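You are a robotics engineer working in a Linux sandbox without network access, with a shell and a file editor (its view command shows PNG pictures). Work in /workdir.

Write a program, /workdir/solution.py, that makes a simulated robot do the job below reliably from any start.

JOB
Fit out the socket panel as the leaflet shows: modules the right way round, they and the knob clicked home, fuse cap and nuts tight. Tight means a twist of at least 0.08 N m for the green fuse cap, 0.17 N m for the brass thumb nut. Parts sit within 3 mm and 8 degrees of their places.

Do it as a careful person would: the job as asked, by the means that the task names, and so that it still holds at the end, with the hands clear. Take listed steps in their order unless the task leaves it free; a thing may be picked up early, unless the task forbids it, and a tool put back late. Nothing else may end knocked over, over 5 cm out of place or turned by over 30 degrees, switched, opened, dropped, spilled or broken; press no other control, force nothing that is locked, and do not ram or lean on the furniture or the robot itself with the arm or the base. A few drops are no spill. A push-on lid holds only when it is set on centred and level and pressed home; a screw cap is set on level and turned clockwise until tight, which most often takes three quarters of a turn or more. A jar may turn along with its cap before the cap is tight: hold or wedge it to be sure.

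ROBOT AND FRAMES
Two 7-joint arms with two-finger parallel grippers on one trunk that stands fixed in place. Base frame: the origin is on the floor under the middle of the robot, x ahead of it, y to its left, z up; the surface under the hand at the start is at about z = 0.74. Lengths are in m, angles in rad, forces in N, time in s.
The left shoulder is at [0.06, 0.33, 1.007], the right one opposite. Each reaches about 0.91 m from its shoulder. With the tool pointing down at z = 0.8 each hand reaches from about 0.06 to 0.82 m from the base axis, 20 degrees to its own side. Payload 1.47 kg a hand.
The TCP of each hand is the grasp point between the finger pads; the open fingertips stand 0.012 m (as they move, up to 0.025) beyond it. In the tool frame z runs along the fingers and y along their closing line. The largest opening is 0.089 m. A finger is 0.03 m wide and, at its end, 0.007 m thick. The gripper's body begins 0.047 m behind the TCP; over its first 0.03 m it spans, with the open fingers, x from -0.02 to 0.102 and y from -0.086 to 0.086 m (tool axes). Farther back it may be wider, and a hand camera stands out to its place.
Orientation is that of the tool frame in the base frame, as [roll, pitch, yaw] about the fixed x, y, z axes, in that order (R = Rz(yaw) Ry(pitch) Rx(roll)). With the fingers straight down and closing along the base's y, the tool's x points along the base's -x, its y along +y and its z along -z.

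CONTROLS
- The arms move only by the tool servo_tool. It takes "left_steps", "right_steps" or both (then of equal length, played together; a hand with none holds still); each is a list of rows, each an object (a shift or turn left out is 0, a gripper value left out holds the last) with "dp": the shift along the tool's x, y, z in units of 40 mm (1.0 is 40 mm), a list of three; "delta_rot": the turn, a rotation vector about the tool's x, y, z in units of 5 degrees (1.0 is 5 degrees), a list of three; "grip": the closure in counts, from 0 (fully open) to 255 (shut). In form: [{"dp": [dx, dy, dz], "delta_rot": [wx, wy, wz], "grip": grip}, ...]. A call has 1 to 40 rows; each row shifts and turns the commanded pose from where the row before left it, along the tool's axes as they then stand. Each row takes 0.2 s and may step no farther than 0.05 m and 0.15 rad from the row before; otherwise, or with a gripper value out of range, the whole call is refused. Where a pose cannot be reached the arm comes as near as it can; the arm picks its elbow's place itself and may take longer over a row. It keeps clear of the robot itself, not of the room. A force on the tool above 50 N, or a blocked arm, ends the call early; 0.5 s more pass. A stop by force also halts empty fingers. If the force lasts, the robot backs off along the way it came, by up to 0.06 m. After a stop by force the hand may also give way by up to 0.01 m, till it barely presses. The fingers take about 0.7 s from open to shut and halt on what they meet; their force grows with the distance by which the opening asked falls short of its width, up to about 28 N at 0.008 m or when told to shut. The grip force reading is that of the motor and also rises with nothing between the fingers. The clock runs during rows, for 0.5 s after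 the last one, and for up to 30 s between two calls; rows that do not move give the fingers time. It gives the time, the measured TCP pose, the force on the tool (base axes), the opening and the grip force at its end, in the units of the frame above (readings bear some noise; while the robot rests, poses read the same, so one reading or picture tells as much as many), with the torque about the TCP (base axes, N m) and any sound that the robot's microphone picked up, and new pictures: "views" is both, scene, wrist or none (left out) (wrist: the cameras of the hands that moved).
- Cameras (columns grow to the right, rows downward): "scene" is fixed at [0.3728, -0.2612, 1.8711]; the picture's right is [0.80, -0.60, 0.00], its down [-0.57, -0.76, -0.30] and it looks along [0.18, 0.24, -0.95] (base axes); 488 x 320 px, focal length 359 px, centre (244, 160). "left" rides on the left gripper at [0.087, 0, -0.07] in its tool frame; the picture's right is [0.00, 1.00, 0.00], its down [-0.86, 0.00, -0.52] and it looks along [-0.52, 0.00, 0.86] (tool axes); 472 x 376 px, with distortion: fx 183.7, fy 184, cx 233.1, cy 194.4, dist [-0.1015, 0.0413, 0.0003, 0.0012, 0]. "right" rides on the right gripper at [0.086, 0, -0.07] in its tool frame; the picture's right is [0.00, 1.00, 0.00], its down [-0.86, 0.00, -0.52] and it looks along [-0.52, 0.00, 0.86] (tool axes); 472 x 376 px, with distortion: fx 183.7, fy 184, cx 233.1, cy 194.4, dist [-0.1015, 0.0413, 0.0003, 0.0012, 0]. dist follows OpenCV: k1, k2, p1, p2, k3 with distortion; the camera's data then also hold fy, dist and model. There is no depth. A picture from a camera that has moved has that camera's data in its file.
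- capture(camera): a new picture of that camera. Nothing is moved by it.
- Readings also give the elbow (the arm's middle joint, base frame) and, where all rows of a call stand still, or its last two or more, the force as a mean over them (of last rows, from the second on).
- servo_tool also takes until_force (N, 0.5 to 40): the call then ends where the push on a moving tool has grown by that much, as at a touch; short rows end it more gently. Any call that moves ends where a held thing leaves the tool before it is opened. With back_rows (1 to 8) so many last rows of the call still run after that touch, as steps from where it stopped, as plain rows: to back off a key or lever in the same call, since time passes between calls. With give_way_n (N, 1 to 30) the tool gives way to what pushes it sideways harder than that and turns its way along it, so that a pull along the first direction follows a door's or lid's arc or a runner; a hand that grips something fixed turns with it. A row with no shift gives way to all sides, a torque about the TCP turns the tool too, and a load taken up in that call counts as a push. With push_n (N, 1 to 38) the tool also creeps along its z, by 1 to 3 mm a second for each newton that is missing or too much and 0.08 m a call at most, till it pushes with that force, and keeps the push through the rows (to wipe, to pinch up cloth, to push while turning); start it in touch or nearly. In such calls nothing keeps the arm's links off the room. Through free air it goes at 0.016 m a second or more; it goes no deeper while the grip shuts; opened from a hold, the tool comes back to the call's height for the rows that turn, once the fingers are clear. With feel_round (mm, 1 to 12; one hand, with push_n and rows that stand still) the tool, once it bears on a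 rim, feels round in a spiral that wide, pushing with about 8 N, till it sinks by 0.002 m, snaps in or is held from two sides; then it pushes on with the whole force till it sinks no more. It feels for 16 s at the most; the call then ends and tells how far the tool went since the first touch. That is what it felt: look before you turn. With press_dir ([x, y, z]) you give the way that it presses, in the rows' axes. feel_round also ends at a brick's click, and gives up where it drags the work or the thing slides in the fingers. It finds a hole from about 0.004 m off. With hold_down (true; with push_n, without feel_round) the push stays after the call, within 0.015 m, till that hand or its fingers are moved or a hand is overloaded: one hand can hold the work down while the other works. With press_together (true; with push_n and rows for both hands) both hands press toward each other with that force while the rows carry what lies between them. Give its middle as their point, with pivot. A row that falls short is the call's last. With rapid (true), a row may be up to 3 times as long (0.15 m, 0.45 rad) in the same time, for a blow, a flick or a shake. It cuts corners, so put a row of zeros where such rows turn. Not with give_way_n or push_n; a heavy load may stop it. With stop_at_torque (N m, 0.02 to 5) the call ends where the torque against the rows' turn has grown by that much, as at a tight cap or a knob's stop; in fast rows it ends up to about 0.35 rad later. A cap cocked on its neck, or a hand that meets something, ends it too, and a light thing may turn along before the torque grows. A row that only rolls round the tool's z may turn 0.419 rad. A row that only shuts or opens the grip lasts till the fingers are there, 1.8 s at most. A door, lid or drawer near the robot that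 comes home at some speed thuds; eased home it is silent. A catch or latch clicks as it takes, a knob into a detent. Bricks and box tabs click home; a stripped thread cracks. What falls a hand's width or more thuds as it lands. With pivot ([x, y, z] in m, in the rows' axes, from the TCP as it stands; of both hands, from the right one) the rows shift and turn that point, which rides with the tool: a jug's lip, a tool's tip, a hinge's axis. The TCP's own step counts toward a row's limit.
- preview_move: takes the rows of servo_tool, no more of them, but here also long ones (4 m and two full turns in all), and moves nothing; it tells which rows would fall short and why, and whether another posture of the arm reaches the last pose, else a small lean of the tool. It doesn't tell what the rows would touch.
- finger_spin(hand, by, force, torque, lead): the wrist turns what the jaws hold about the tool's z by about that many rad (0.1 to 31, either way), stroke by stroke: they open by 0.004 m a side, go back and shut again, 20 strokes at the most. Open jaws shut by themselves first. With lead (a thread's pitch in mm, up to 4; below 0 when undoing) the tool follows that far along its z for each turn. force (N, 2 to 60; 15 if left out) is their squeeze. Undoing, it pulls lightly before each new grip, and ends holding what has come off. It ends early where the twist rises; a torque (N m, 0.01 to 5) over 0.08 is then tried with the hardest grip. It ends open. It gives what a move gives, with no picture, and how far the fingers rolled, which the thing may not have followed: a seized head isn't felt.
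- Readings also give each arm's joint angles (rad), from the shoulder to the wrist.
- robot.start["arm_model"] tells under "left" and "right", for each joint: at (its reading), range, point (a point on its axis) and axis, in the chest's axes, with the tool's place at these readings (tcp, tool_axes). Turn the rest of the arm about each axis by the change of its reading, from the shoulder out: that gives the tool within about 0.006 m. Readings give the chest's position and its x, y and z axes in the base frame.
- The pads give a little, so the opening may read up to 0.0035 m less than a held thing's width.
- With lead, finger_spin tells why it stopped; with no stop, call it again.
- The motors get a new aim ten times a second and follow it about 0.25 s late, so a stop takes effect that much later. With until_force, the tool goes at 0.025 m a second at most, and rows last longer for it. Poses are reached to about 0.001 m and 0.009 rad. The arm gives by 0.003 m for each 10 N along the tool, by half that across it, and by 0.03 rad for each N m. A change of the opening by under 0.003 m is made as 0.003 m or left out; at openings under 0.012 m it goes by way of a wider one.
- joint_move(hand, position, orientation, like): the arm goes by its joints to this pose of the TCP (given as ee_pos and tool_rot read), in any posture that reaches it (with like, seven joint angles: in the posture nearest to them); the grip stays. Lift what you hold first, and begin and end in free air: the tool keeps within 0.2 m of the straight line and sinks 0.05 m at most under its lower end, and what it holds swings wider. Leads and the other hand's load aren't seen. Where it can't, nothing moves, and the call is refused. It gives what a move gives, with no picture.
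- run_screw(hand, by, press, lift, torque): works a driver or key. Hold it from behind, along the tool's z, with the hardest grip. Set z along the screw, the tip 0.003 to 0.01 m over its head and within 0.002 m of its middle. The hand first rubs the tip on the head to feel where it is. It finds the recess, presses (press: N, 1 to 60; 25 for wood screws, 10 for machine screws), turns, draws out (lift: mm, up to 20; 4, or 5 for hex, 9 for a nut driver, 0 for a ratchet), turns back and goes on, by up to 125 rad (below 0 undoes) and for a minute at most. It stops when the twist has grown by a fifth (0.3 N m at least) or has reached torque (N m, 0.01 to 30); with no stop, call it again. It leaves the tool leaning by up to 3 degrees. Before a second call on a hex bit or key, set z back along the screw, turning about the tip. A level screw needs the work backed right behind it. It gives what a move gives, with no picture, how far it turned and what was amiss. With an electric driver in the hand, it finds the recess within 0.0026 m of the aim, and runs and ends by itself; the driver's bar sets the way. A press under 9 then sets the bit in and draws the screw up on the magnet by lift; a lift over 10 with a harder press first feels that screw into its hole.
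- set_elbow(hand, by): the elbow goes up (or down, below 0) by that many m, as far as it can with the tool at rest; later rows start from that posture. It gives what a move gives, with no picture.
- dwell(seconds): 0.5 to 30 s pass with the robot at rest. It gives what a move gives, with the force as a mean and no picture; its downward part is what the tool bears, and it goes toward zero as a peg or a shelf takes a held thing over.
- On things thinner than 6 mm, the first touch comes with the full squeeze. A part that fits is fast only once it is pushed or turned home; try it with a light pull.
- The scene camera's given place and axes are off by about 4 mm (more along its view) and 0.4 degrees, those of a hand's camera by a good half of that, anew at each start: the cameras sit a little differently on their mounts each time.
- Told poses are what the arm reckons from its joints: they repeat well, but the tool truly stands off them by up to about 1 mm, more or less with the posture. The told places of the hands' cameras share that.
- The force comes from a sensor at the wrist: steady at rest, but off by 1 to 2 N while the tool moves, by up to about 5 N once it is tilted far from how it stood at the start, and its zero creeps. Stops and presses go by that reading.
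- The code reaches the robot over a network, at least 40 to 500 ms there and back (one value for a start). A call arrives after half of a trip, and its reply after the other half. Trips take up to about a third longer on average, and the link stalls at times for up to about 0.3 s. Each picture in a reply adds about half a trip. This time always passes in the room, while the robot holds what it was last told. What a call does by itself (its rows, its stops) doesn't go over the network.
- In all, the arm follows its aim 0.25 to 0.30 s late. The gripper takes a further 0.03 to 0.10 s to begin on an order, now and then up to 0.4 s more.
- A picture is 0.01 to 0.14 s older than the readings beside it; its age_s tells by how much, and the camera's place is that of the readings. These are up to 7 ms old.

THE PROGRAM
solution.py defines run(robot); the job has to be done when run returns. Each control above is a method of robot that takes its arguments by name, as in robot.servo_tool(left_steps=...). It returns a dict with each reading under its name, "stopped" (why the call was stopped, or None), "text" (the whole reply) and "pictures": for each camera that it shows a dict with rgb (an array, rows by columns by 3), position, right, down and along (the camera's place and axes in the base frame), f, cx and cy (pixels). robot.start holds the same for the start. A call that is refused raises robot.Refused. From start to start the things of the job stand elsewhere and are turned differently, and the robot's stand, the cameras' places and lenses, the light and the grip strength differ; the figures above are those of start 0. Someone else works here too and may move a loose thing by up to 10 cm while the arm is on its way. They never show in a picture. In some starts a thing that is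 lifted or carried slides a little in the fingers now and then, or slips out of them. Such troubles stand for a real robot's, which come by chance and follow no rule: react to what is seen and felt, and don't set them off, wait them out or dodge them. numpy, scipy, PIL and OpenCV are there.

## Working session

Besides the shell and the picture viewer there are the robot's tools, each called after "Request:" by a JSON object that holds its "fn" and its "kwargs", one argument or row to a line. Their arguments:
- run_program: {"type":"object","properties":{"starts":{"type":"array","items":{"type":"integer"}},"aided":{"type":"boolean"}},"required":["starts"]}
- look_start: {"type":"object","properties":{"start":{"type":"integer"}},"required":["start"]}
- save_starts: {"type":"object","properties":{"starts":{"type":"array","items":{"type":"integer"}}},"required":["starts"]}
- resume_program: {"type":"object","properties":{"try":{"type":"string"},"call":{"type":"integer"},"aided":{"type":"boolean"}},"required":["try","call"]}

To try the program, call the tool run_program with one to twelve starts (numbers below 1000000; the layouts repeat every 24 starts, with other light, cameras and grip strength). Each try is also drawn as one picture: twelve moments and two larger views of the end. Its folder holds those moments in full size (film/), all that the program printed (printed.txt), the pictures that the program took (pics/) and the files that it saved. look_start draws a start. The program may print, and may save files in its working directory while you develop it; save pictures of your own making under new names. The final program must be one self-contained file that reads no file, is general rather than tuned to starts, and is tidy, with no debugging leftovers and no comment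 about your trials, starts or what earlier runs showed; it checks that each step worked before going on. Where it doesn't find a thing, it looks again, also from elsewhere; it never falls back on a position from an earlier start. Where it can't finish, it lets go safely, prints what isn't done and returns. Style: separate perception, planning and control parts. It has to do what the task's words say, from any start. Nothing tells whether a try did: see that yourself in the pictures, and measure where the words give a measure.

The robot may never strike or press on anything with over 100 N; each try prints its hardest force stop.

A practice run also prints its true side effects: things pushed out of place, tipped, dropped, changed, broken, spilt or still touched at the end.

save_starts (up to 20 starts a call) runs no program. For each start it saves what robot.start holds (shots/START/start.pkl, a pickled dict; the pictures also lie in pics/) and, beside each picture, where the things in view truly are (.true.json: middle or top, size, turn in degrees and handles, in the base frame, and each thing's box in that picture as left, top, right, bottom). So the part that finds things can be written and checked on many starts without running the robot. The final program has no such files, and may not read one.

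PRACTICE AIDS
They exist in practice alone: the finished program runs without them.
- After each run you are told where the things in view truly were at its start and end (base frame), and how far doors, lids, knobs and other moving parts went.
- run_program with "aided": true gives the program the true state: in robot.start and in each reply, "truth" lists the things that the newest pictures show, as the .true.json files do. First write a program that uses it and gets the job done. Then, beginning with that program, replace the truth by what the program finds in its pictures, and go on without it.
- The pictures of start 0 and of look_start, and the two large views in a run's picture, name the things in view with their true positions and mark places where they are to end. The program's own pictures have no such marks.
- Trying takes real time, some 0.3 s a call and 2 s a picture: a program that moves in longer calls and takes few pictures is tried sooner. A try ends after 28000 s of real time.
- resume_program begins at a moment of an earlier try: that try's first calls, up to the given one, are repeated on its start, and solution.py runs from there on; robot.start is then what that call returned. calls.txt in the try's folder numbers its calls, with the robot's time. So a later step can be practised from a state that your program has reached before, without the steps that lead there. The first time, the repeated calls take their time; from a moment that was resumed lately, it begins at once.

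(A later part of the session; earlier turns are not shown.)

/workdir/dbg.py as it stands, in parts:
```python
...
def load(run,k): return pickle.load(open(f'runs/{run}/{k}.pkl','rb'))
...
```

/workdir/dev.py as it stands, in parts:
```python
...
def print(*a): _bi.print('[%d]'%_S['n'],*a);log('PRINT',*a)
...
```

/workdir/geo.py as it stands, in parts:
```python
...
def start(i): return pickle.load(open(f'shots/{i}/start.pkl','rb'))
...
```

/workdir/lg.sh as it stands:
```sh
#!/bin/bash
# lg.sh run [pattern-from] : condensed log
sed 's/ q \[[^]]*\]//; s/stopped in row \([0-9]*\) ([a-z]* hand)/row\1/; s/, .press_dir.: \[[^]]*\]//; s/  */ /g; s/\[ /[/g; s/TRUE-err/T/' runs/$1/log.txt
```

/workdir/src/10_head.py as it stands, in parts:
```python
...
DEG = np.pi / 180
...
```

```bash
cd /workdir; ./lg.sh 012_start0 > /tmp/l; grep -B1 "AGAIN" /tmp/l | grep -A1 view | grep -v "^--" | paste - - | awk '{print $4,$9,$10}' | tr '\n' ';' | cut -c1-1500; echo; awk '/===== the pilot/,/===== the fuse at/' /tmp/l | grep -v "view\|PANEL" | cut -c1-170
```

```text
12 True 0.27;14 True 0.30;16 True 0.31;18 True 0.32;20 True 0.61;22 False 0.52;24 False 0.52;26 True 0.26;27 True 0.47;29 True 0.52;31 True 0.26;33 False 0.41;35 False 0.47;37 False 0.35;39 True 0.30;41 True 0.24;42 False 0.24;44 False 0.50;46 False 0.50;48 True 0.35;49 False 0.35;51 False 0.49;53 False 0.49;55 False 0.49;57 False 0.49;59 False 0.50;61 False 0.49;63 False 0.50;65 False 0.49;67 False 0.49;69 False 0.51;71 False 0.49;73 False 0.51;75 False 0.50;77 False 0.49;79 False 0.50;81 False 0.50;83 False 0.52;85 False 0.49;87 False 0.51;89 False 0.49;91 True 0.59;92 True 0.56;94 True 0.53;96 True 0.60;98 True 0.44;112 True 0.42;114 True 0.76;118 True 0.77;120 True 0.79;126 True 0.77;132 True 0.79;

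[316 651s] ===== the pilot light at 86 mm in the narrow row real 534
[317 655s] servo l 19 p [329.6 330.9 999.8] F [-0.2 -0.3 -0.7] w88.8 
[318 659s] servo r 16 p [388.7 48.4 802.1] F [-0.3 -0.1 0.1] w88.8 
[319 659s] AGAIN True 0.59 d[-2.2 -0.2 -0. ] r[-0.0, -0.0, 0.3] T [-0.7 -0.8 -0. ] yaw 170.0 tilt 90 foot 0.74
[319 659s] ORIENT True [-1. 0.2 -0. ] [0.2 1. -0. ]
[319 659s] PLAN right (377.9 82.1 770.3 tw170 ln-18) w18/32 -> (396.6 20.5 766.4 tw-75 ln72) relay 1.29
[320 664s] servo r 16 p [377.2 81.9 814.3] F [-0.2 0.3 -0.1] w32.0 
[321 664s] AGAIN True 0.56 d[0.3 0.4 -0. ] r[0.0, 0.0, 0.07] T [-0.1 -0.4 -0. ] yaw 170.0 tilt 90 foot 0.74
[322 665s] servo r 2 p [377.5 81.8 791.4] F [0.1 0.6 0.1] w32.0 
[322 665s] TRIM d[-0.7 -0.6 -1.1] r[-0.08, 0.02, 0.23] -> d[-0.7 -0.6 -1.1] r[-0.08, 0.02, 0.23]
[323 666s] servo r 6 {'until_force': 5} p [378.2 82.2 769.4] F [0. 0.5 0.1] w32.0 
[324 668s] servo r 1 p [378.3 82.3 769.4] F [0.2 0.3 0. ] w18.0 
[325 669s] servo r 2 p [377.9 81.8 799.4] F [0.1 0.1 0.2] w18.0 
[326 677s] servo r 40 p [448.2 40.7 823.1] F [0.3 0.6 -0.3] w18.0 
[327 680s] servo r 9 p [397. 18.7 795.1] F [1. 1.2 -2. ] w18.0 
[328 680s] HELD 0.61 tool d [-1.2 0.2 -3. ] r [-0. 0. -0.] T [-0.7 0.1 -0.9] yaw 105.0 tilt 1 foot 0.769
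[329 681s] servo r 1 p [398.2 17. 773.5] F [0.9 0.9 -2. ] w18.0 
[330 682s] servo r 8 {'until_force': 3} p [398.2 16.6 766.8] F [1.1 1.3 -1.9] w18.0 ['row6: TOUCH']
[331 684s] servo r 1 p [398.1 16.5 766.9] F [0.8 1.1 -1.6] w29.6 
[332 685s] servo r 3 p [398. 16.4 812.3] F [1.3 1.1 -1.9] w29.6 
[332 685s] PLAN left (402.6 0.0 783.9 tw-45 ln0) w18/32 -> (528.5 56.1 797.9 tw-30 ln0) SEATS 0.01
[333 691s] servo r 27 p [329. -329.5 1001.1] F [0. 0.5 0. ] w29.6 
[334 694s] servo l 13 p [402.4 0.3 829.2] F [0. 0.5 -0.5] w32.4 
[335 694s] AGAIN True 0.53 d[1.1 0.9 -0. ] r[0.0, 0.0, 0.0] T [0.7 -0.1 0.5] yaw 106.0 tilt 0 foot 0.74
[336 695s] servo l 2 p [404.2 1.9 804.8] F [-0.3 0.3 -0.5] w32.4 
[336 695s] TRIM d[0.5 1. 0.7] r[-0.06, -0.1, 0.11] -> d[0.5 1. 0.7] r[-0.06, -0.1, 0.11]
[337 697s] servo l 6 {'until_force': 5} p [403.3 1.5 784.5] F [0. 0.2 -0.5] w32.4 
[338 698s] servo l 1 p [404.2 0.9 784.6] F [-0.2 0.1 -0.1] w18.0 
[339 699s] servo l 2 p [404.2 1.7 814.6] F [0. 0.1 -0.6] w18.0 
[340 701s] servo l 7 p [528.8 57.1 832. ] F [0. 0.1 -0.7] w18.0 
[341 701s] HELD 0.47 tool d [-0.1 0.2 0. ] r [0. -0. 0.] T [0.4 1. -0.1] yaw 121.0 tilt 0 foot 0.787
[342 702s] servo l 3 p [529.9 56.5 819.2] F [-0.1 0.2 -0.5] w18.0 
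[342 702s] TRIM d[0.1 0.3 0.6] r[-0.27, -0.17, 0.04] -> d[0.1 0.3 0.6] r[-0.27, -0.17, 0.04]
[343 705s] servo l 13 {'until_force': 4} p [529.9 56.3 808.7] F [0.1 0. -0.4] w18.0 ['row8: TOUCH']
[343 705s] OFFERED d[0.1 0.1 10.1] r[-0.27, -0.17, 0.04]
[344 708s] servo l 13 {'push_n': 38, 'give_way_n': 2} p [530.9 55.9 795.1] F [-2. 1.1 38.1] w18.0 ['heard: snap']
[345 710s] servo l 8 {'push_n': 1, 'give_way_n': 1} p [530.1 56.2 795.1] F [1.8 -1.4 1.8] w18.0 
[346 711s] servo l 1 p [529.8 57.7 795. ] F [1.3 0.4 2.4] w24.4 
[347 712s] servo l 3 p [529.2 57.2 838.5] F [0.1 0.1 -1. ] w24.8 
[347 712s] ===== the red switch at 142 mm in the narrow row real 583
[347 712s] PLAN left (636.8 280.8 784.3 tw-4 ln0) w22/36 -> (528.5 113.1 798.3 tw0 ln0) SEATS 0.02
[348 715s] servo l 10 p [634.4 282.5 829. ] F [0. 0.2 -0.6] w35.6 
[349 715s] AGAIN True 0.60 d[-0.3 0.2 -0. ] r[-0.0, -0.0, -0.11] T [-0.5 1.1 0.4] yaw -94.0 tilt 0 foot 0.74
[350 716s] servo l 2 p [633.5 282.6 804.7] F [-0.1 0. -0.9] w35.6 
[351 717s] servo l 2 p [637.4 281.3 805.1] F [0. 0.1 -0.6] w35.6 
[351 717s] TRIM d[-3. 1.5 -0.9] r[-0.02, 0.0, 0.16] -> d[0.9 0.2 -0.5] r[-0.02, 0.0, 0.16]
[352 719s] servo l 6 {'until_force': 5} p [637.1 280.8 784.7] F [0. -0.1 -0.6] w35.6 
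[353 720s] servo l 1 p [637.1 281. 784.9] F [0.1 0.2 -0.3] w22.0 
[354 721s] servo l 2 p [636.5 281. 814.4] F [0.1 0. -0.8] w22.0 
[355 723s] servo l 9 p [530.1 112.5 831. ] F [-0.1 0.4 -0.5] w22.0 
[356 723s] HELD 0.48 tool d [0. -0.1 0. ] r [0. -0. -0.] T [0.6 0.8 0.5] yaw -90.0 tilt 0 foot 0.786
[357 725s] servo l 3 p [530.1 112.7 819.2] F [-0.2 -0.1 -0.9] w22.0 
[357 725s] TRIM d[0.8 -0.5 0.3] r[0.38, 0.0, -0.1] -> d[0.8 -0.5 0.3] r[0.38, 0.0, -0.1]
[358 726s] servo l 13 {'until_force': 4} p [530.2 112.7 814.3] F [-0.3 0.4 -0.7] w22.0 ['row5: TOUCH']
[358 726s] OFFERED d[0.9 -0.5 15.4] r[0.38, 0.0, -0.1]
[359 730s] servo l 5 {'push_n': 10, 'feel_round': 4} p [528.9 113.5 804.5] F [0.6 -0.4 -0.9] w22.0 ['the left went: [-0.0013, 0.0005, -0.0096]', 'row5: SANK']
[360 733s] servo l 13 {'push_n': 38, 'give_way_n': 2} p [529.1 113.4 797.3] F [0.2 -0.4 35.4] w22.0 ['heard: snap']
[361 736s] servo l 8 {'push_n': 1, 'give_way_n': 1} p [529. 113.4 797.3] F [2. -0.8 1.2] w22.0 
[362 737s] servo l 1 p [527.9 114.4 796.2] F [-0.2 -0.2 -0.4] w28.8 
[363 738s] servo l 3 p [527.7 114.7 841.7] F [0. 0.1 -0.7] w28.8 
[363 738s] ===== the timer knob at 86 mm in the wide row real 608
[363 738s] PLAN right (684.3 -396.0 768.3 tw0 ln0) w24/38 -> (595.5 56.2 815.3 tw30 ln0) SEATS 0.06
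[364 741s] servo l 11 p [330.4 332.8 999. ] F [-0.1 -0.1 -0.4] w28.8 
[365 744s] servo r 14 p [683.1 -397.4 814.4] F [0.3 0.2 -0.2] w37.6 
[366 744s] AGAIN True 0.44 d[1.5 0. -0. ] r[0.0, 0.0, 0.0] T [0.8 1.1 -0. ] yaw 81.0 tilt 0 foot 0.74
[367 745s] servo r 2 p [684.6 -397.2 787.8] F [0.2 0. -0.3] w37.6 
[368 746s] servo r 2 p [686. -396.3 786.2] F [-0.1 0.1 -0.1] w37.6 
[368 746s] TRIM d[-1.2 -1.3 1.3] r[-0.26, -0.0, -0.28] -> d[0.2 -0.4 -0.3] r[-0.26, -0.0, 0.24]
[369 748s] servo r 5 {'until_force': 5} p [686. -395.9 768.1] F [0.2 0.2 -0.2] w37.6 
[370 749s] servo r 1 p [686.1 -396.1 768.2] F [0.2 0.2 0. ] w23.6 
[371 750s] servo r 2 p [685.6 -396.6 797.8] F [0. 0.2 -0.7] w23.6 
[372 753s] servo r 15 p [597.6 43.8 852.6] F [-0.7 0.9 -0.1] w23.6 ['right hand out of reach, approached as far as the arm can: row 13 (row 13: joint 1 at its end (1 is a
[373 753s] HELD 0.46 tool d [-3.8 -0.1 2.7] r [-0. 6.1 -0. ] T [-2.9 -1.2 -2.3] yaw 110.0 tilt 0 foot 0.824
[374 754s] servo r 3 p [598. 43.4 852.9] F [-0.1 0.1 -0.3] w23.6 ['right hand out of reach, approached as far as the arm can: row 1 (row 1: joint 1 at its end (1 is at th
[375 755s] servo r 2 p [598. 43.4 852.9] F [0. -0.1 -0.4] w23.6 ['right hand out of reach, approached as far as the arm can: row 1 (row 1: joint 1 at its end (1 is at the
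[376 756s] servo r 2 p [598. 43.3 852.9] F [0.1 -0.1 -0.5] w23.6 ['right hand out of reach, approached as far as the arm can: row 1 (row 1: joint 1 at its end (1 is at th
[376 756s] PRINT Trying again: the right arm falls short of its goal.
[377 757s] servo r 2 p [598.1 42.4 862.9] F [0. 0.2 -0.6] w23.6 ['right hand out of reach, approached as far as the arm can: row 1 (row 1: joint 1 at its end (1 is at the
[378 757s] servo r 9 p [599.2 41.1 872.6] F [0.2 0. -0.4] w23.6 ['right hand out of reach, approached as far as the arm can: row 1 (row 1: joint 1 at its end (1 is at the
[379 757s] HELD 0.53 tool d [0.4 -0.1 0. ] r [-0. 0. 0.] T [-3. -0.5 -2.4] yaw 110.0 tilt 0 foot 0.844
[380 758s] servo r 1 p [598.2 40.7 850.9] F [-0.2 0.3 -0.2] w23.6 
[381 761s] servo r 8 {'until_force': 3} p [598.9 40.3 837. ] F [0.2 0. -0.3] w23.6 
[382 762s] servo r 1 p [598.9 40.3 837. ] F [0.1 0.1 -0.2] w36.0 
[383 763s] servo r 3 p [599.6 39.9 881.6] F [0.2 -0.1 -0.3] w36.0 
[384 766s] servo r 12 p [434.3 -257.8 1070.5] F [0.6 0.3 -0.4] w36.0 
[385 770s] servo l 14 p [560.8 98.3 881.5] F [0.4 -0.5 -0.9] w88.4 
[387 772s] servo l 8 p [601. 30.1 896. ] F [0.3 -0.1 -0.6] w88.4 
[389 777s] servo l 22 p [441.8 72.4 898.5] F [-0.2 0.3 -0.6] w88.4 
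[391 781s] servo l 16 p [580.7 41.9 897.9] F [-0.1 -0.1 -0.6] w88.4 
[393 786s] servo l 18 p [601.1 151.6 898.1] F [-0.2 -0.1 -0.6] w88.4 
[395 791s] servo l 22 p [802. 361.4 897.9] F [-0.6 -0.5 -0.4] w88.4 
[397 793s] servo l 8 p [622. 312.2 897.2] F [-0.1 -0.9 -0.1] w88.4 
[399 795s] servo l 8 p [442.1 292.3 898.1] F [-0.2 -0.4 -0.3] w88.4 
[401 797s] servo l 6 p [330.5 331.9 998.1] F [0. -0.3 -0.8] w88.4 
[402 801s] servo r 15 p [598.4 -96.5 970.8] F [-0.1 0.1 -0.2] w88.4 
[404 804s] servo r 16 p [697.5 -104.1 969.9] F [-0.2 0.3 -0.3] w88.4 ['right hand out of reach, approached as far as the arm can: row 11 (row 11: joint 1 at its end (1 is
[406 808s] servo r 18 p [634.3 -196.1 969.7] F [0.3 0.4 -0.2] w88.4 
[408 812s] servo r 21 p [629.4 -392.3 967.2] F [0. 0.3 -0.1] w88.4 ['the right forearm leant on something, up to 47 N', 'hardest press of base, trunk or arm so far: 43 N'
[408 812s] PRINT Trying again: the right arm was stopped: row16: the arm was blocked (forearm on something outside); the commanded pose is now the measured one.
[409 813s] servo r 2 p [629. -393.6 996.1] F [0.1 0.2 0.2] w88.4 ['the right forearm leant on something, up to 24 N', 'hardest press of base, trunk or arm so far: 43 N', 
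[410 814s] servo r 10 p [600.9 -382.7 997.1] F [0.2 0.6 0.1] w88.4 ['the right forearm leant on something, up to 30 N', 'hardest press of base, trunk or arm so far: 43 N'
[410 814s] PRINT Trying again: the right arm was stopped: row4: the arm was blocked; the commanded pose is now the measured one.
[411 816s] servo r 2 p [601.2 -383.7 1026.3] F [0. -0.1 0.1] w88.4 ['the right forearm leant on something, up to 27 N', 'hardest press of base, trunk or arm so far: 43 N'
[412 817s] servo r 9 p [566.6 -375.4 1022. ] F [0.2 0.1 -0.1] w88.4 ['the right forearm leant on something, up to 15 N', 'hardest press of base, trunk or arm so far: 43 N
[412 817s] PRINT Trying again: the right arm was stopped: row4: the arm was blocked; the commanded pose is now the measured one.
[413 818s] servo r 2 p [567.4 -376.4 1052.6] F [0. 0.3 -0.4] w88.4 ['the right forearm leant on something, up to 22 N', 'hardest press of base, trunk or arm so far: 43 N'
[414 820s] servo r 9 p [499.1 -354.1 1038.1] F [-0.1 -0.8 -0.1] w88.4 ['the right forearm leant on something, up to 47 N', 'hardest press of base, trunk or arm so far: 49
[414 820s] PRINT Trying again: the right arm was stopped: row5: the arm was blocked (forearm on something outside); the commanded pose is now the measured one.
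[415 820s] servo r 2 p [499.6 -352.6 1038.3] F [0.1 0.2 0.2] w88.4 ['the right forearm leant on something, up to 27 N', 'hardest press of base, trunk or arm so far: 49 N'
[415 820s] PRINT Trying again: the right arm was stopped: row2: the arm was blocked (forearm on something outside); the commanded pose is now the measured one.
[416 821s] servo r 2 p [498.8 -353.5 1041.6] F [0.1 0.4 0.2] w88.4 ['the right forearm leant on something, up to 17 N', 'hardest press of base, trunk or arm so far: 49 N'
[416 821s] PRINT Trying again: the right arm was stopped: row2: the arm was blocked; the commanded pose is now the measured one.
[417 822s] servo r 2 p [498.5 -354.1 1071.7] F [0.1 0.2 0. ] w88.4 ['the right forearm leant on something, up to 7 N', 'hardest press of base, trunk or arm so far: 49 N',
[418 824s] servo r 7 p [469.6 -348.3 1059.6] F [0.1 0. 0.1] w88.4 ['the right forearm leant on something, up to 14 N', 'hardest press of base, trunk or arm so far: 49 N',
[418 824s] PRINT Trying again: the right arm was stopped: row4: the arm was blocked (forearm on something outside); the commanded pose is now the measured one.
[419 825s] servo r 2 p [469. -349. 1089.3] F [0.1 0.2 -0.2] w88.4 ['the right forearm leant on something, up to 16 N', 'hardest press of base, trunk or arm so far: 49 N',
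[420 826s] servo r 7 p [442.4 -343.6 1072.7] F [0. 0.2 0.1] w88.4 ['the right forearm leant on something, up to 19 N', 'hardest press of base, trunk or arm so far: 49 N',
[420 826s] PRINT Trying again: the right arm was stopped: row4: the arm was blocked (forearm on something outside); the commanded pose is now the measured one.
[421 827s] servo r 2 p [442.2 -344. 1102.3] F [-0.2 0.2 -0.1] w88.4 ['the right forearm leant on something, up to 25 N', 'hardest press of base, trunk or arm so far: 49 N
[422 828s] servo r 6 p [419.3 -339. 1081.2] F [0. 0.1 0. ] w88.4 ['the right forearm leant on something, up to 27 N', 'hardest press of base, trunk or arm so far: 49 N', 
[422 828s] PRINT Trying again: the right arm was stopped: row4: the arm was blocked (forearm on something outside); the commanded pose is now the measured one.
[423 829s] servo r 2 p [419.1 -339.3 1110.9] F [-0.1 0.5 -0.1] w88.4 ['the right forearm leant on something, up to 36 N', 'hardest press of base, trunk or arm so far: 49 
[424 830s] servo r 6 p [401.8 -337.3 1089.1] F [0. 0.3 0. ] w88.4 ['the right forearm leant on something, up to 26 N', 'hardest press of base, trunk or arm so far: 49 N',
[424 830s] PRINT Trying again: the right arm was stopped: row4: the arm was blocked (forearm on something outside); the commanded pose is now the measured one.
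[425 831s] servo r 2 p [401.7 -337.8 1119.5] F [0.2 0.3 -0.2] w88.4 ['the right forearm leant on something, up to 15 N', 'hardest press of base, trunk or arm so far: 49 N
[426 833s] servo r 6 p [387.7 -335.8 1094.8] F [0. 0.2 -0.2] w88.4 ['the right forearm leant on something, up to 20 N', 'hardest press of base, trunk or arm so far: 49 N'
[426 833s] PRINT Trying again: the right arm was stopped: row4: the arm was blocked (forearm on something outside); the commanded pose is now the measured one.
[426 833s] PRINT SKIP the timer knob at 86 mm in the wide row could not be fitted
[427 834s] servo r 2 p [387.4 -336.3 1125. ] F [0. -0.2 0.1] w88.4 ['the right forearm leant on something, up to 8 N', 'hardest press of base, trunk or arm so far: 49 N',
[427 834s] ===== the fuse at 142 mm in the wide row real 677
```

```bash
cd /workdir; grep "servo r\|joint r" runs/012_start0/log.txt | sed 's/{.*}//; s/F \[[^]]*\]//; s/  */ /g' | awk '{n=substr($1,2)+0} (n>60&&n<160&&$5>6)||(n>315&&n<410&&$5>5)' | cut -c1-110; grep -m1 "joint 1 at its end" runs/012_start0/log.txt | cut -c100-700; python -c "
import pickle,numpy as np
s=pickle.load(open('shots/0/start.pkl','rb'));m=s['arm_model']['right']
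print(m)"
```

```text
[61 118s] servo r 12 p [ 583.5 -396.2 827.5] w56.0 q [-46 27 42 114 -25 48 -77] 
[68 127s] servo r 10 p [ 596.4 -117.2 830.2] w42.0 q [-14 38 43 99 -31 56 -49] 
[71 130s] servo r 13 p [ 595.7 -116.6 808. ] w42.0 q [-14 39 42 100 -32 53 -48] ['stopped in row 9 (right hand
[72 134s] servo r 13 p [ 595.5 -116.1 794.2] w42.0 q [-13 41 41 100 -33 51 -47] ['heard: snap']
[73 136s] servo r 8 p [ 595.4 -116.2 794.2] w42.0 q [-12 41 41 101 -33 51 -48] 
[76 141s] servo r 12 p [ 621.2 -467.2 826.8] w56.0 q [-39 33 30 100 -20 52 -47] 
[82 149s] servo r 11 p [ 594.7 -173.8 826.1] w42.0 q [-21 34 43 105 -29 52 -55] 
[86 154s] servo r 13 p [ 595.8 -172.7 806.8] w42.0 q [-20 36 41 105 -30 50 -54] ['stopped in row 7 (right hand
[87 157s] servo r 13 p [ 595.9 -172.7 794. ] w42.0 q [-19 37 40 105 -31 49 -53] ['heard: snap']
[88 159s] servo r 8 p [ 595.5 -173. 794.4] w42.0 q [-20 37 40 106 -31 48 -54] 
[91 164s] servo r 8 p [ 682.9 -306. 826.6] w56.0 q [-26 45 38 86 -30 59 -79] 
[94 167s] servo r 7 p [ 684.4 -305.6 782. ] w56.0 q [-25 49 36 87 -32 55 -78] 
[97 173s] servo r 13 p [593.4 56.8 826.9] w42.0 q [ 12 52 37 73 -32 65 -38] 
[101 177s] servo r 13 p [595.4 57.2 806.4] w42.0 q [ 13 54 36 73 -33 63 -38] ['stopped in row 8 (right hand): 
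[102 181s] servo r 13 p [595.5 57. 794. ] w42.0 q [ 13 55 36 73 -33 62 -38] ['heard: snap']
[103 183s] servo r 8 p [595.4 57. 794. ] w42.0 q [ 13 54 36 74 -32 61 -38] 
[106 189s] servo r 15 p [ 327.4 -331.3 997. ] w48.8 q [-24 -45 18 147 13 77 -14] 
[132 242s] servo r 22 p [391.5 -33.5 812.3] w46.0 q [ 4 16 46 131 -42 47 -55] 
[136 246s] servo r 7 p [396.2 -36.7 769.9] w46.0 q [ 7 23 41 130 -50 45 -49] 
[139 252s] servo r 16 p [346.7 -18.3 796.6] w32.0 q [ -54 65 68 145 35 22 -136] 
[142 255s] servo r 8 p [345.9 -18.3 766.9] w32.0 q [ -52 68 63 143 33 21 -138] ['stopped in row 7 (right hand)
[145 264s] servo r 30 p [341.6 -0.4 829.5] w36.0 q [ 28 6 21 135 -4 39 37] 
[151 272s] servo r 10 p [ 529.2 -172.7 830.2] w22.0 q [ 11 16 7 122 -3 43 21] 
[154 275s] servo r 13 p [ 529.6 -172.4 814.3] w22.0 q [ 12 17 7 122 -4 40 21] ['stopped in row 5 (right hand):
[156 292s] servo r 13 p [ 527.5 -171.9 797.1] w22.0 q [ 12 19 7 124 -4 36 22] ['heard: snap']
[157 294s] servo r 8 p [ 527.3 -171.9 797.1] w22.0 q [ 12 19 7 124 -4 36 22] 
[318 659s] servo r 16 p [388.7 48.4 802.1] w88.8 q [ 50 15 -3 133 68 23 -105] 
[320 664s] servo r 16 p [377.2 81.9 814.3] w32.0 q [ 74 19 -18 123 -20 33 -96] 
[323 666s] servo r 6 p [378.2 82.2 769.4] w32.0 q [ 73 26 -17 123 -21 27 -94] 
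[326 677s] servo r 40 p [448.2 40.7 823.1] w18.0 q [ 96 50 -60 96 25 67 108] 
[327 680s] servo r 9 p [397. 18.7 795.1] w18.0 q [ 98 80 -57 70 3 100 122] 
[330 682s] servo r 8 p [398.2 16.6 766.8] w18.0 q [ 98 83 -57 69 5 99 123] ['stopped in row 6 (right hand): TO
[333 691s] servo r 27 p [ 329. -329.5 1001.1] w29.6 q [ 55 -57 -38 145 -31 87 34] 
[365 744s] servo r 14 p [ 683.1 -397.4 814.4] w37.6 q [ 136 -55 -124 83 -48 67 19] 
[372 753s] servo r 15 p [597.6 43.8 852.6] w23.6 q [175 -78 -92 69 -78 92 35] ['right hand out of reach, appro
[378 757s] servo r 9 p [599.2 41.1 872.6] w23.6 q [175 -78 -89 68 -80 96 35] ['right hand out of reach, approa
[381 761s] servo r 8 p [598.9 40.3 837. ] w23.6 q [174 -80 -91 71 -81 92 36] 
[384 766s] servo r 12 p [ 434.3 -257.8 1070.5] w36.0 q [113 -69 -52 113 -53 112 77] 
[402 801s] servo r 15 p [598.4 -96.5 970.8] w88.4 q [152 -55 -95 83 -54 90 152] 
[404 804s] servo r 16 p [ 697.5 -104.1 969.9] w88.4 q [175 -69 -92 42 -74 104 70] ['right hand out of reach, a
[406 808s] servo r 18 p [ 634.3 -196.1 969.7] w88.4 q [144 -72 -78 81 -73 104 -29] 
[408 812s] servo r 21 p [ 629.4 -392.3 967.2] w88.4 q [106 -74 -74 110 -86 86 52] ['the right forearm leant on
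2  35] ['right hand out of reach, approached as far as the arm can: row 13 (row 13: joint 1 at its end (1 is at the shoulder); short by 0.013 m and 0.017 rad)']
{'at': [1.38963, -0.57474, -0.79919, 2.09597, -0.40212, 1.47742, -2.42531], 'range': [[-3.05433, 3.05433], [-2.02458, 2.05949], [-3.05433, 3.05433], [-0.05236, 3.15905], [-3.05433, 3.05433], [-1.65806, 3.10669], [-3.05433, 3.05433]], 'point': [[0.06, -0.33, 0.0], [0.06, -0.33, 0.0], [0.0313, -0.4867, 0.2459], [0.0739, -0.4632, 0.2658], [0.3558, -0.2576, 0.305], [0.3558, -0.2576, 0.305], [0.4131, -0.2076, 0.208]], 'axis': [[0.0, 0.0, 1.0], [-0.9836, 0.1801, 0.0], [-0.0979, -0.5347, 0.8394], [-0.5775, 0.7174, 0.3896], [0.7504, 0.6545, -0.0929], [-0.6573, 0.7536, -0.0001], [0.0003, 0.0001, -1.0]], 'slides': [False, False, False, False, False, False, False], 'tcp': [0.4131, -0.2076, 0.0582], 'tool_axes': [[-1.0, -0.0009, -0.0003], [-0.0009, 1.0, 0.0001], [0.0003, 0.0001, -1.0]]}
```

```bash
cd /workdir; awk '/===== the fuse cap/,0' /tmp/l | grep -v "view\|forearm\|blocked" | sed 's/servo //' | cut -c1-230 | head -88
```

```text
[450 869s] ===== the fuse cap at 142 mm in the wide row real 701
[450 869s] PLAN left (765.1 337.6 777.3 tw-0 ln0) w25/39 -> (595.5 113.2 816.3 tw-15 ln-0) SEATS 0.26
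[452 872s] r 2 p [332.7 -329.7 1096.1] F [0. -0.4 -0.2] w88.4 ['hardest press of base, trunk or arm so far: 89 N', 'stops so far: 24']
[452 872s] PLAN left (765.1 337.6 777.3 tw30 ln-0) w25/39 -> (595.5 113.2 816.3 tw-15 ln-0) SEATS 0.26
[454 875s] PLAN left (765.1 337.6 777.3 tw-30 ln0) w25/39 -> (595.5 113.2 816.3 tw-15 ln0) SEATS 0.26
[456 877s] PLAN left (765.1 337.6 777.3 tw60 ln-0) w25/39 -> (595.5 113.2 816.3 tw-15 ln-0) SEATS 0.27
[458 880s] PLAN left (765.1 337.6 777.3 tw-60 ln0) w25/39 -> (595.5 113.2 816.3 tw-15 ln0) SEATS 0.27
[460 882s] r 2 p [329.6 -328.6 1085.9] F [0.1 0.3 -0.2] w88.4 ['hardest press of base, trunk or arm so far: 89 N', 'stops so far: 28']
[460 882s] PLAN left (765.1 337.6 777.3 tw90 ln-0) w25/39 -> (595.5 113.2 816.3 tw-15 ln-0) SEATS 0.28
[462 885s] PLAN left (765.1 337.6 777.3 tw270 ln0) w25/39 -> (595.5 113.2 816.3 tw-15 ln0) SEATS 0.28
[464 888s] PLAN left (765.1 337.6 777.3 tw120 ln-0) w25/39 -> (595.5 113.2 816.3 tw-15 ln-0) SEATS 0.30
[466 890s] PLAN left (765.1 337.6 777.3 tw240 ln0) w25/39 -> (595.5 113.2 816.3 tw-15 ln0) SEATS 0.30
[468 892s] r 2 p [329.9 -329.5 1074.8] F [0. 0.1 -0.3] w88.4 ['hardest press of base, trunk or arm so far: 92 N', 'stops so far: 32']
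[468 892s] PLAN left (765.1 337.6 777.3 tw150 ln-0) w25/39 -> (595.5 113.2 816.3 tw-15 ln-0) SEATS 0.33
[470 895s] PLAN left (765.1 337.6 777.3 tw210 ln0) w25/39 -> (595.5 113.2 816.3 tw-15 ln0) SEATS 0.33
[472 898s] r 2 p [330.2 -328.6 1062.6] F [0.2 0.1 -0.2] w88.4 ['hardest press of base, trunk or arm so far: 92 N', 'stops so far: 34']
[472 898s] PLAN left (765.1 337.6 777.3 tw-0 ln0) w25/39 -> (595.5 113.2 816.3 tw-15 ln-0) SEATS 0.86
[473 900s] r 4 p [330.1 -330.1 999.9] F [0. 0.1 -0.5] w88.4 ['hardest press of base, trunk or arm so far: 92 N', 'stops so far: 34']
[475 904s] AGAIN True 0.42 d[0.9 -0.7 -0. ] r[0.0, 0.0, 0.0] T [1. -0.2 -0.3] yaw 122.0 tilt 0 foot 0.74
[476 905s] l 2 p [766.2 337.5 794.4] F [-0.5 -0.4 -0.8] w39.6 ['hardest press of base, trunk or arm so far: 92 N', 'stops so far: 34']
[477 906s] l 2 p [766.1 338. 798.5] F [-0.3 -0.5 -0.7] w39.6 ['hardest press of base, trunk or arm so far: 92 N', 'stops so far: 34']
[477 906s] TRIM d[0.2 0.7 -3.5] r[-0.09, 0.29, -0.08] -> d[0.1 1.2 0.6] r[-0.02, -0.11, -0.02]
[478 908s] l 6 {'until_force': 5} p [766.7 337.9 778.1] F [-0.2 -0.2 -0.6] w39.6 ['hardest press of base, trunk or arm so far: 92 N', 'stops so far: 34']
[479 908s] l 1 p [766.8 337.6 778.2] F [-0.6 0. -0.7] w24.8 ['hardest press of base, trunk or arm so far: 92 N', 'stops so far: 34']
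[480 910s] l 2 p [766.3 336.6 807.9] F [-0.4 -0.1 -1. ] w24.8 ['hardest press of base, trunk or arm so far: 92 N', 'stops so far: 34']
[481 912s] l 11 p [596.5 113.3 856.6] F [-0.1 -0.1 -0.8] w24.8 ['hardest press of base, trunk or arm so far: 92 N', 'stops so far: 34']
[482 912s] HELD 0.45 tool d [-2.7 0.1 3.1] r [0. 5.4 0. ] T [-1.9 1.1 -2.9] yaw 108.0 tilt 0 foot 0.818
[482 912s] PANEL [0.2 -0.3 -0. ] 0.22
[483 914s] l 3 p [602.1 111.4 847.2] F [-0.4 0. -0.7] w24.8 ['hardest press of base, trunk or arm so far: 92 N', 'stops so far: 34']
[483 914s] TRIM d[0.6 -0.1 0.4] r[-0.05, -0.27, -0.09] -> d[0.6 -0.1 0.4] r[-0.05, -0.27, -0.09]
[484 917s] l 16 {'until_force': 4} p [601.7 111.6 824.9] F [-0.4 -0.4 -0.3] w24.8 ['hardest press of base, trunk or arm so far: 92 N', 'stops so far: 34', 'row14: TOUCH']
[484 917s] OFFERED d[0.2 0.1 5.1] r[-0.05, -0.27, -0.09]
[485 938s] finge l 0 {'by': 25, 'lead': 2, 'torque': 0.13} p [601.5 111.7 821.5] F [-0.6 -0.1 -0.8] w0.0 ['hardest press of base, trunk or arm so far: 92 N', 'stops so far: 34', 'fingers rolled: 3.491', 'strokes: 2', 'stopped: the
[486 940s] finge l 0 {'by': 25, 'lead': 2, 'torque': 0.13} p [601.5 111.7 821.5] F [-0.6 -0.1 -0.8] w0.0 ['hardest press of base, trunk or arm so far: 92 N', 'stops so far: 34', 'fingers rolled: 0.0', 'strokes: 0', 'stopped: the j
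[487 942s] finge l 0 {'by': 25, 'lead': 2, 'torque': 0.13} p [601.5 111.7 821.5] F [-0.6 -0.1 -0.9] w0.0 ['hardest press of base, trunk or arm so far: 92 N', 'stops so far: 34', 'fingers rolled: 0.0', 'strokes: 0', 'stopped: the j
[488 944s] finge l 0 {'by': 25, 'lead': 2, 'torque': 0.13} p [601.5 111.7 821.5] F [-0.6 -0.4 -1.1] w0.0 ['hardest press of base, trunk or arm so far: 92 N', 'stops so far: 34', 'fingers rolled: 0.0', 'strokes: 0', 'stopped: the j
[489 946s] finge l 0 {'by': 25, 'lead': 2, 'torque': 0.13} p [601.5 111.7 821.5] F [-0.9 0. -1. ] w0.0 ['hardest press of base, trunk or arm so far: 92 N', 'stops so far: 34', 'fingers rolled: 0.0', 'strokes: 0', 'stopped: the jaw
[490 948s] l 3 p [600.9 111.2 867.3] F [-0.9 0. -0.9] w0.0 ['hardest press of base, trunk or arm so far: 92 N', 'stops so far: 34']
[490 948s] PRINT SKIP the fuse cap at 142 mm in the wide row did not screw down
[491 949s] l 2 p [601.2 111.7 897. ] F [-0.5 0.1 -0.9] w0.0 ['hardest press of base, trunk or arm so far: 92 N', 'stops so far: 34']
[491 949s] ===== the narrow plate at 0 mm in the narrow row real 766
[491 949s] PLAN right (682.3 -9.2 776.6 tw90 ln-0) w46/60 -> (528.7 -29.4 794.6 tw90 ln0) SEATS 0.08
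[492 952s] l 12 p [329.8 330.2 1000. ] F [-0.5 0.1 -0.7] w0.0 ['hardest press of base, trunk or arm so far: 92 N', 'stops so far: 34']
[493 956s] r 16 p [680.9 -7.9 821.7] F [-0.1 0.2 0.2] w60.4 ['hardest press of base, trunk or arm so far: 92 N', 'stops so far: 34']
[494 956s] AGAIN True 0.76 d[-0.9 -0.4 -0. ] r[0.0, -0.0, 0.04] T [-0.6 0.4 0. ] yaw -90.0 tilt 0 foot 0.752
[495 958s] r 2 p [679.8 -8.4 787.6] F [0.2 -0.1 0.2] w60.4 ['hardest press of base, trunk or arm so far: 92 N', 'stops so far: 34']
[496 959s] r 2 p [681.4 -9.3 787.7] F [-0.1 0.1 -0.4] w60.4 ['hardest press of base, trunk or arm so far: 92 N', 'stops so far: 34']
[496 959s] TRIM d[-1.6 1.2 0. ] r[0.23, 0.15, 0.15] -> d[-0. 0.3 0.1] r[0.23, 0.15, 0.15]
[497 960s] r 3 {'until_force': 5} p [681.3 -9.1 777.3] F [-0.2 0.3 -0.2] w60.4 ['hardest press of base, trunk or arm so far: 92 N', 'stops so far: 34']
[498 961s] r 1 p [681.2 -9.1 776.3] F [-0.1 0.1 0. ] w46.0 ['hardest press of base, trunk or arm so far: 92 N', 'stops so far: 34']
[499 962s] r 2 p [681.3 -8.7 806. ] F [0. 0.1 -1.6] w46.0 ['hardest press of base, trunk or arm so far: 92 N', 'stops so far: 34']
[500 965s] r 9 p [528. -28.7 830. ] F [-0.1 0.2 -1.4] w46.0 ['hardest press of base, trunk or arm so far: 92 N', 'stops so far: 34']
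[501 965s] HELD 0.62 tool d [0.2 -0.3 -0.4] r [0. 0.2 -0. ] T [-0.4 -0. 0.1] yaw -90.0 tilt 0 foot 0.806
[501 965s] PANEL [-0.7 -0.2 -0. ] -0.02
[502 966s] r 3 p [529. -28.3 818.9] F [0. -0.1 1.5] w46.0 ['hardest press of base, trunk or arm so far: 92 N', 'stops so far: 34']
[503 967s] r 2 p [527.9 -29.7 818. ] F [0.5 0.5 2.1] w46.0 ['hardest press of base, trunk or arm so far: 92 N', 'stops so far: 34']
[504 968s] r 2 p [528.1 -29.5 817.7] F [0.5 0. 1.9] w46.0 ['hardest press of base, trunk or arm so far: 92 N', 'stops so far: 34']
[505 969s] r 2 p [528.3 -29. 817.9] F [0. -0.6 1.7] w46.0 ['hardest press of base, trunk or arm so far: 92 N', 'stops so far: 34']
[506 970s] r 2 p [528.5 -29. 817.5] F [-0.4 -0.1 1.2] w46.0 ['hardest press of base, trunk or arm so far: 92 N', 'stops so far: 34']
[506 970s] TRIM d[0.7 0.9 1. ] r[0.88, -0.18, 0.13] -> d[0.2 0.2 -0.4] r[-0.09, 0.11, 0.02]
[507 972s] r 15 {'until_force': 4} p [528.3 -29.1 808.9] F [-0.9 -0.4 3.7] w46.0 ['hardest press of base, trunk or arm so far: 92 N', 'stops so far: 34', 'row7: TOUCH']
[507 972s] OFFERED d[0. 0.1 15. ] r[-0.09, 0.28, -0.04]
[508 990s] r 5 {'push_n': 10, 'feel_round': 4} p [529.1 -28. 807.5] F [-5.5 -3. 9.3] w46.4 ['the right went: [0.0004, 0.0016, -0.0013]', 'hardest press of base, trunk or arm so far: 92 N', 'stops so far: 34']
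[509 990s] r 2 p [529.9 -28. 822.7] F [-0.5 0.4 -1.5] w46.0 ['hardest press of base, trunk or arm so far: 92 N', 'stops so far: 34']
[510 992s] r 4 p [530.4 -28.6 825.8] F [-0.1 0.6 -0.4] w46.0 ['hardest press of base, trunk or arm so far: 92 N', 'stops so far: 34']
[511 992s] HELD 0.38 tool d [-1. -0.1 -0.3] r [-0. 1.6 0.2] T [-1. -0.2 -0.8] yaw -90.0 tilt 4 foot 0.787
[511 992s] PANEL [-0.9 -0.1 -0. ] -0.03
[512 993s] r 3 p [530.4 -26.9 815.8] F [-0.7 -1.3 4.1] w46.0 ['hardest press of base, trunk or arm so far: 92 N', 'stops so far: 34']
[513 994s] r 2 p [527.4 -27.7 814.4] F [0. 0.4 -1.7] w46.0 ['hardest press of base, trunk or arm so far: 92 N', 'stops so far: 34']
[514 995s] r 2 p [527.8 -27.4 817.6] F [0. 0.2 -1.6] w46.0 ['hardest press of base, trunk or arm so far: 92 N', 'stops so far: 34']
[515 996s] r 2 p [528.1 -27.4 817.8] F [-0.2 0.5 -1.2] w46.0 ['hardest press of base, trunk or arm so far: 92 N', 'stops so far: 34']
[516 997s] r 2 p [528.1 -27.4 817.8] F [-0.2 0.2 -1.3] w46.0 ['hardest press of base, trunk or arm so far: 92 N', 'stops so far: 34']
[516 997s] TRIM d[2.2 0.6 -1.8] r[-0.39, -0.21, 0.01] -> d[-0.1 0.1 0.2] r[-0.11, 0.21, -0.0]
[517 999s] r 15 {'until_force': 4} p [528.2 -27.5 814.3] F [-0.2 0. -0.8] w46.0 ['hardest press of base, trunk or arm so far: 92 N', 'stops so far: 34', 'row5: TOUCH']
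[517 999s] OFFERED d[0. -0. 20.7] r[0.3, -0.32, -0.1]
[518 1002s] r 5 {'push_n': 10, 'feel_round': 4} p [527.9 -28. 807.4] F [-0.3 0.3 1.1] w46.0 ['the right went: [-0.0008, -0.0007, -0.0065]', 'hardest press of base, trunk or arm so far: 92 N', 'stops so far: 34', 'row5: SANK']
[519 1003s] r 2 p [528.4 -27.9 827.5] F [0. 0.4 -1.3] w46.0 ['hardest press of base, trunk or arm so far: 92 N', 'stops so far: 34']
[520 1004s] r 4 p [529.6 -27.5 829. ] F [0. 0.2 -1.3] w46.0 ['hardest press of base, trunk or arm so far: 92 N', 'stops so far: 34']
[521 1004s] HELD 0.44 tool d [-0.1 0.2 0. ] r [-0. 1.3 -0. ] T [-0.4 0.5 -0.6] yaw -89.0 tilt 3 foot 0.796
[521 1004s] PANEL [-0.7 -0.4 -0. ] -0.03
[522 1005s] r 3 p [529.1 -27.2 817.7] F [0.1 0.2 -1.6] w46.0 ['hardest press of base, trunk or arm so far: 92 N', 'stops so far: 34']
[523 1006s] r 2 p [527.7 -27.4 817.4] F [0. 0.1 -1.6] w46.0 ['hardest press of base, trunk or arm so far: 92 N', 'stops so far: 34']
[524 1007s] r 2 p [528.6 -26.6 817.4] F [0.2 0.2 -1.3] w46.0 ['hardest press of base, trunk or arm so far: 92 N', 'stops so far: 34']
[525 1008s] r 2 p [527.9 -27.9 817.4] F [0.2 0.2 -1.5] w46.0 ['hardest press of base, trunk or arm so far: 92 N', 'stops so far: 34']
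[526 1010s] r 2 p [528.6 -26.8 817.1] F [-0.1 0.2 -1.3] w46.0 ['hardest press of base, trunk or arm so far: 92 N', 'stops so far: 34']
[526 1010s] TRIM d[0.9 0.1 0.2] r[0.07, 0.03, 0.17] -> d[0.4 0.5 -0.4] r[0.13, 0.21, -0.36]
[527 1012s] r 15 {'until_force': 4} p [528.4 -27.3 809.6] F [0. 0.6 -1. ] w46.0 ['hardest press of base, trunk or arm so far: 92 N', 'stops so far: 34', 'row7: TOUCH']
[527 1012s] OFFERED d[0.2 -0. 16.1] r[0.47, 0.09, -0.24]
```

```bash
cd /workdir; sed -i "s|s/TRUE-err/T/|s/TRUE-err/T/; s/.hardest press[^']*., //; s/.stops so far[^']*.,* *//; s/servo //|" lg.sh; sed -i "s|sed 's\(.*\)' runs|sed \"s\1\" runs|" lg.sh; cat lg.sh; grep "servo \|joint " runs/012_start0/log.txt | sed 's/{.*}//; s/F \[[^]]*\]//; s/  */ /g' | awk '{n=substr($1,2)+0} (n<62&&($5>5||n<5))' | cut -c1-80; grep -c . runs/012_start0/calls.txt; head -5 runs/012_start0/calls.txt
```

```text
#!/bin/bash
# lg.sh run [pattern-from] : condensed log
sed "s/ q \[[^]]*\]//; s/stopped in row \([0-9]*\) ([a-z]* hand)/row\1/; s/, .press_dir.: \[[^]]*\]//; s/  */ /g; s/\[ /[/g; s/TRUE-err/T/; s/.hardest press[^']*., //; s/.stops so far[^']*.,* *//; s/servo //" runs/$1/log.txt
[1 1s] servo l 2 p [ 419.8 263.7 1040.3] w88.8 q [ 33 -23 -19 126 -8 76 -155] 
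[2 5s] joint l 0 p [ 419.7 264.2 1040.3] w88.8 q [ 10 -22 1 127 0 75 0] 
[3 6s] servo r 2 p [ 419.6 -264. 1039.6] w88.8 q [ 73 -37 -47 125 -26 82 -136] 
[4 9s] joint r 0 p [ 419.6 -264.1 1039.8] w88.8 q [ 10 -22 0 127 0 76 0] 
[6 15s] servo l 15 p [434.6 69.1 899.5] w88.8 q [ 11 2 24 126 -1 52 111] 
[8 19s] servo l 16 p [575.7 45.3 899.5] w88.8 q [ 5 29 29 93 -15 62 20] 
[10 24s] servo l 18 p [591.5 155.9 899.4] w88.8 q [-22 28 48 101 -24 61 -94] 
[12 29s] servo l 22 p [782.4 373.4 899.8] w88.8 q [-11 36 9 91 -10 24 6] 
[14 31s] servo l 8 p [604.8 316.8 899.8] w88.8 q [-14 6 15 136 -5 9 3] 
[16 33s] servo l 8 p [425.9 288.8 898.8] w88.8 q [ -9 -25 17 157 13 32 -10] 
[18 36s] servo l 6 p [329.7 329.9 999.4] w88.8 q [-13 -43 10 147 7 75 -7] 
[19 39s] servo r 15 p [ 443.3 -130.7 900.5] w88.8 q [ -4 -3 31 131 2 51 108] 
[21 43s] servo r 16 p [581.2 -95.1 901. ] w88.8 q [ -4 27 34 98 -17 61 21] 
[23 48s] servo r 18 p [ 605.6 -204.4 900.3] w88.8 q [-31 31 53 100 -28 63 -92] 
[25 53s] servo r 21 p [ 814.3 -406.4 901. ] w88.8 q [-16 43 13 79 -17 30 10] 
[27 55s] servo r 8 p [ 632.3 -363.9 899.9] w88.8 q [-22 11 18 129 -12 11 9] 
[29 57s] servo r 8 p [ 451. -351. 900.2] w88.8 q [-23 -20 21 153 13 32 -10] 
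[31 71s] servo r 6 p [ 442.2 -285.3 828.4] w56.0 q [-24 -3 30 145 2 37 6] 
[37 79s] servo r 12 p [595. -1.3 830.4] w42.0 q [ 9 43 30 85 -23 59 45] 
[40 83s] servo r 13 p [593.6 -0.8 808.2] w42.0 q [ 10 44 29 86 -24 56 45] ['stop
[41 86s] servo r 13 p [593.8 -0.8 794. ] w42.0 q [ 10 45 28 86 -25 55 46] ['hear
[42 88s] servo r 8 p [593.7 -0.8 794. ] w42.0 q [ 11 45 28 86 -24 55 46] 
[45 94s] servo r 12 p [ 610.2 -328.2 828.5] w56.0 q [-32 30 37 107 -23 50 -38] 
[52 103s] servo r 10 p [596.8 -58.3 830.1] w42.0 q [ -7 42 43 92 -33 59 -43] 
[56 107s] servo r 13 p [595.4 -58.3 808.7] w42.0 q [ -6 44 42 93 -34 56 -43] ['s
[57 110s] servo r 13 p [595.5 -58.3 794.1] w42.0 q [ -6 45 41 94 -35 54 -43] ['h
[58 113s] servo r 8 p [595.4 -58.3 794.2] w42.0 q [ -6 45 41 94 -34 54 -43] 
[61 118s] servo r 12 p [ 583.5 -396.2 827.5] w56.0 q [-46 27 42 114 -25 48 -77] 
670
1 1.0 s servo_tool
2 4.8 s joint_move
3 5.8 s servo_tool
4 9.3 s joint_move
5 11.7 s servo_tool
```

```bash
cd /workdir
cat src/10_head.py > solution.py; cat >> solution.py <<'E'
np.set_printoptions(precision=1,suppress=True,linewidth=200)
def hand_turn(yaw, lean):
    cy, sy, cl, sl = np.cos(yaw), np.sin(yaw), np.cos(lean), np.sin(lean)
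    return np.array([[cy * cl, sy, cy * sl], [sy * cl, -cy, sy * sl], [sl, 0, -cl]])
def show(o,t='',s='right'):
    ex=[l for l in o['text'].split('\n') if l and not l.startswith(('left','right_','right j','chest','clock'))]
    print(t,o['clock'],np.array(o[s+'_ee_pos'])*1000,np.degrees(o[s+'_joint angles']).round().astype(int),'E',np.array(o[s+'_elbow'])*1000,[e[:150] for e in ex])
def run(robot):
    S={"dp":[0,0,0]}
    def jm(p,yaw,lean=0,j3=0):
        az=np.arctan2(p[1]+.33,p[0]-.06)
        try: show(robot.joint_move(hand='right',position=p,orientation=Rotation.from_matrix(hand_turn(yaw*DEG,lean*DEG)).as_euler('xyz').tolist(),like=[az,.5,j3,1.8,0,1,yaw*DEG-az]),'jm')
        except robot.Refused as e: print('REF',e)
    jm([.45,-.25,1.0],0)
    jm([.6,-.36,.84],0)
    show(robot.servo_tool(right_steps=[S]*20),'still')
    show(robot.servo_tool(right_steps=[{"dp":[0,0,.025]}]*20),'slow')
    show(robot.servo_tool(right_steps=[{"dp":[0,0,-.5]}]*1),'up')
    show(robot.servo_tool(right_steps=[{"dp":[0,0,-.5]}]*2),'up')
    show(robot.set_elbow(hand='right',by=.2),'elb')
    show(robot.servo_tool(right_steps=[{"dp":[0,0,.5]}]*2),'down')
    jm([.6,-.36,.85],0)
    jm([.6,-.05,.85],0)
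    jm([.6,-.05,.85],90)
    jm([.6,-.06,.85],90)
    jm([.42,-.2,.80],0)
E
```

```text
(no output)
```

Request:
{"fn": "run_program", "kwargs": {
  "starts": [3]
}}

```text
start 3: the program ran to its end; ended at 29 s after 13 calls; force stops 0; side effects: none; picture: runs/013_start3/film.png
truly, at the start (base frame, m): white cartridge fuse middle [0.777, 0.364, 0.76], turned 76.0 degrees; narrow cover plate middle [0.695, 0.105, 0.756], turned -88.0 degrees; wide cover plate middle [0.775, 0.108, 0.756], turned -88.0 degrees; white socket module middle [0.507, -0.143, 0.756], turned -55.0 degrees; white socket module middle [0.454, -0.247, 0.756], turned -128.0 degrees; white socket module middle [0.599, -0.161, 0.756], turned 80.0 degrees; grey charger module middle [0.622, -0.245, 0.756], turned 148.0 degrees; blue timer module middle [0.69, -0.151, 0.761], turned -53.0 degrees; white switch module middle [0.456, 0.296, 0.757], turned -61.0 degrees; white switch module middle [0.474, 0.391, 0.757], turned -57.0 degrees; white switch module middle [0.577, 0.405, 0.757], turned -92.0 degrees; white switch module middle [0.521, 0.463, 0.757], turned -78.0 degrees; red switch module middle [0.643, 0.38, 0.757], turned -98.0 degrees; amber pilot light middle [0.516, 0.344, 0.749], turned -20.0 degrees; black timer knob middle [0.672, -0.356, 0.748], turned -67.0 degrees; green fuse cap middle [0.771, 0.465, 0.754], turned -35.0 degrees
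truly, at the end (base frame, m): narrow cover plate middle [0.695, 0.105, 0.756], turned -88.0 degrees; wide cover plate middle [0.775, 0.108, 0.756], turned -88.0 degrees; white socket module middle [0.507, -0.143, 0.756], turned -55.0 degrees; white socket module middle [0.454, -0.247, 0.756], turned -128.0 degrees; white socket module middle [0.599, -0.161, 0.756], turned 80.0 degrees; grey charger module middle [0.622, -0.245, 0.756], turned 148.0 degrees; blue timer module middle [0.69, -0.151, 0.761], turned -53.0 degrees; white switch module middle [0.456, 0.296, 0.757], turned -61.0 degrees; white switch module middle [0.474, 0.391, 0.757], turned -57.0 degrees; white switch module middle [0.577, 0.405, 0.757], turned -92.0 degrees; white switch module middle [0.521, 0.463, 0.757], turned -78.0 degrees; red switch module middle [0.643, 0.38, 0.757], turned -98.0 degrees; amber pilot light middle [0.516, 0.344, 0.749], turned -20.0 degrees; black timer knob middle [0.672, -0.356, 0.748], turned -67.0 degrees; green fuse cap middle [0.771, 0.465, 0.754], turned -35.0 degrees; brass thumb nut middle [0.776, -0.157, 0.746], turned 74.0 degrees
jm 3.9 [ 449.9 -250.  1000.1] [ 11 -15   1 127   0  68  12] E [  35.  -333.9 1304. ] []
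jm 5.5 [ 600.1 -360.1  839.5] [-10  22   8 110  -4  48  -1] E [ 217.9 -351.  1257.9] []
still 10.1 [ 599.8 -360.1  840.2] [-10  22   8 110  -4  48  -1] E [ 217.  -350.9 1258.9] []
slow 14.7 [ 600.  -360.   819.9] [-10  24   7 111  -4  45   0] E [ 226.2 -351.9 1253. ] []
up 15.6 [ 600.4 -359.9  840.5] [-10  22   7 110  -4  48  -1] E [ 216.7 -351.  1258.7] []
up 16.6 [ 600.  -359.8  879.4] [-10  19   8 108  -3  53  -1] E [ 202.1 -347.9 1268. ] []
elb 17.5 [ 600.1 -359.6  880.7] [-10  19   8 108  -3  53  -1] E [ 202.1 -347.9 1268. ] ['right hand out of reach, approached as far as the arm can: row 1']
down 18.5 [ 600.  -359.9  839.9] [-10  22   7 110  -4  48  -1] E [ 216.9 -350.9 1259.3] []
jm 19.3 [ 600.2 -359.8  849.5] [-10  21   7 110  -3  49  -1] E [ 213.9 -350.  1260.8] []
jm 21.3 [599.8 -49.7 849.8] [ 52  38 -32  90  22  59  15] E [ 214. -178. 1212.] []
jm 24.9 [600.7 -50.2 850.3] [-22  80  93  85 -80  94 -26] E [ 347.  -389.2 1060.9] []
jm 25.8 [599.9 -60.4 850.2] [-24  76  89  87 -76  90 -27] E [ 340.9 -396.8 1076.8] []
jm 28.6 [ 419.7 -200.2  800.3] [ 18   2   2 147   0  32  20] E [ 117.8 -308.9 1298.1] []
```

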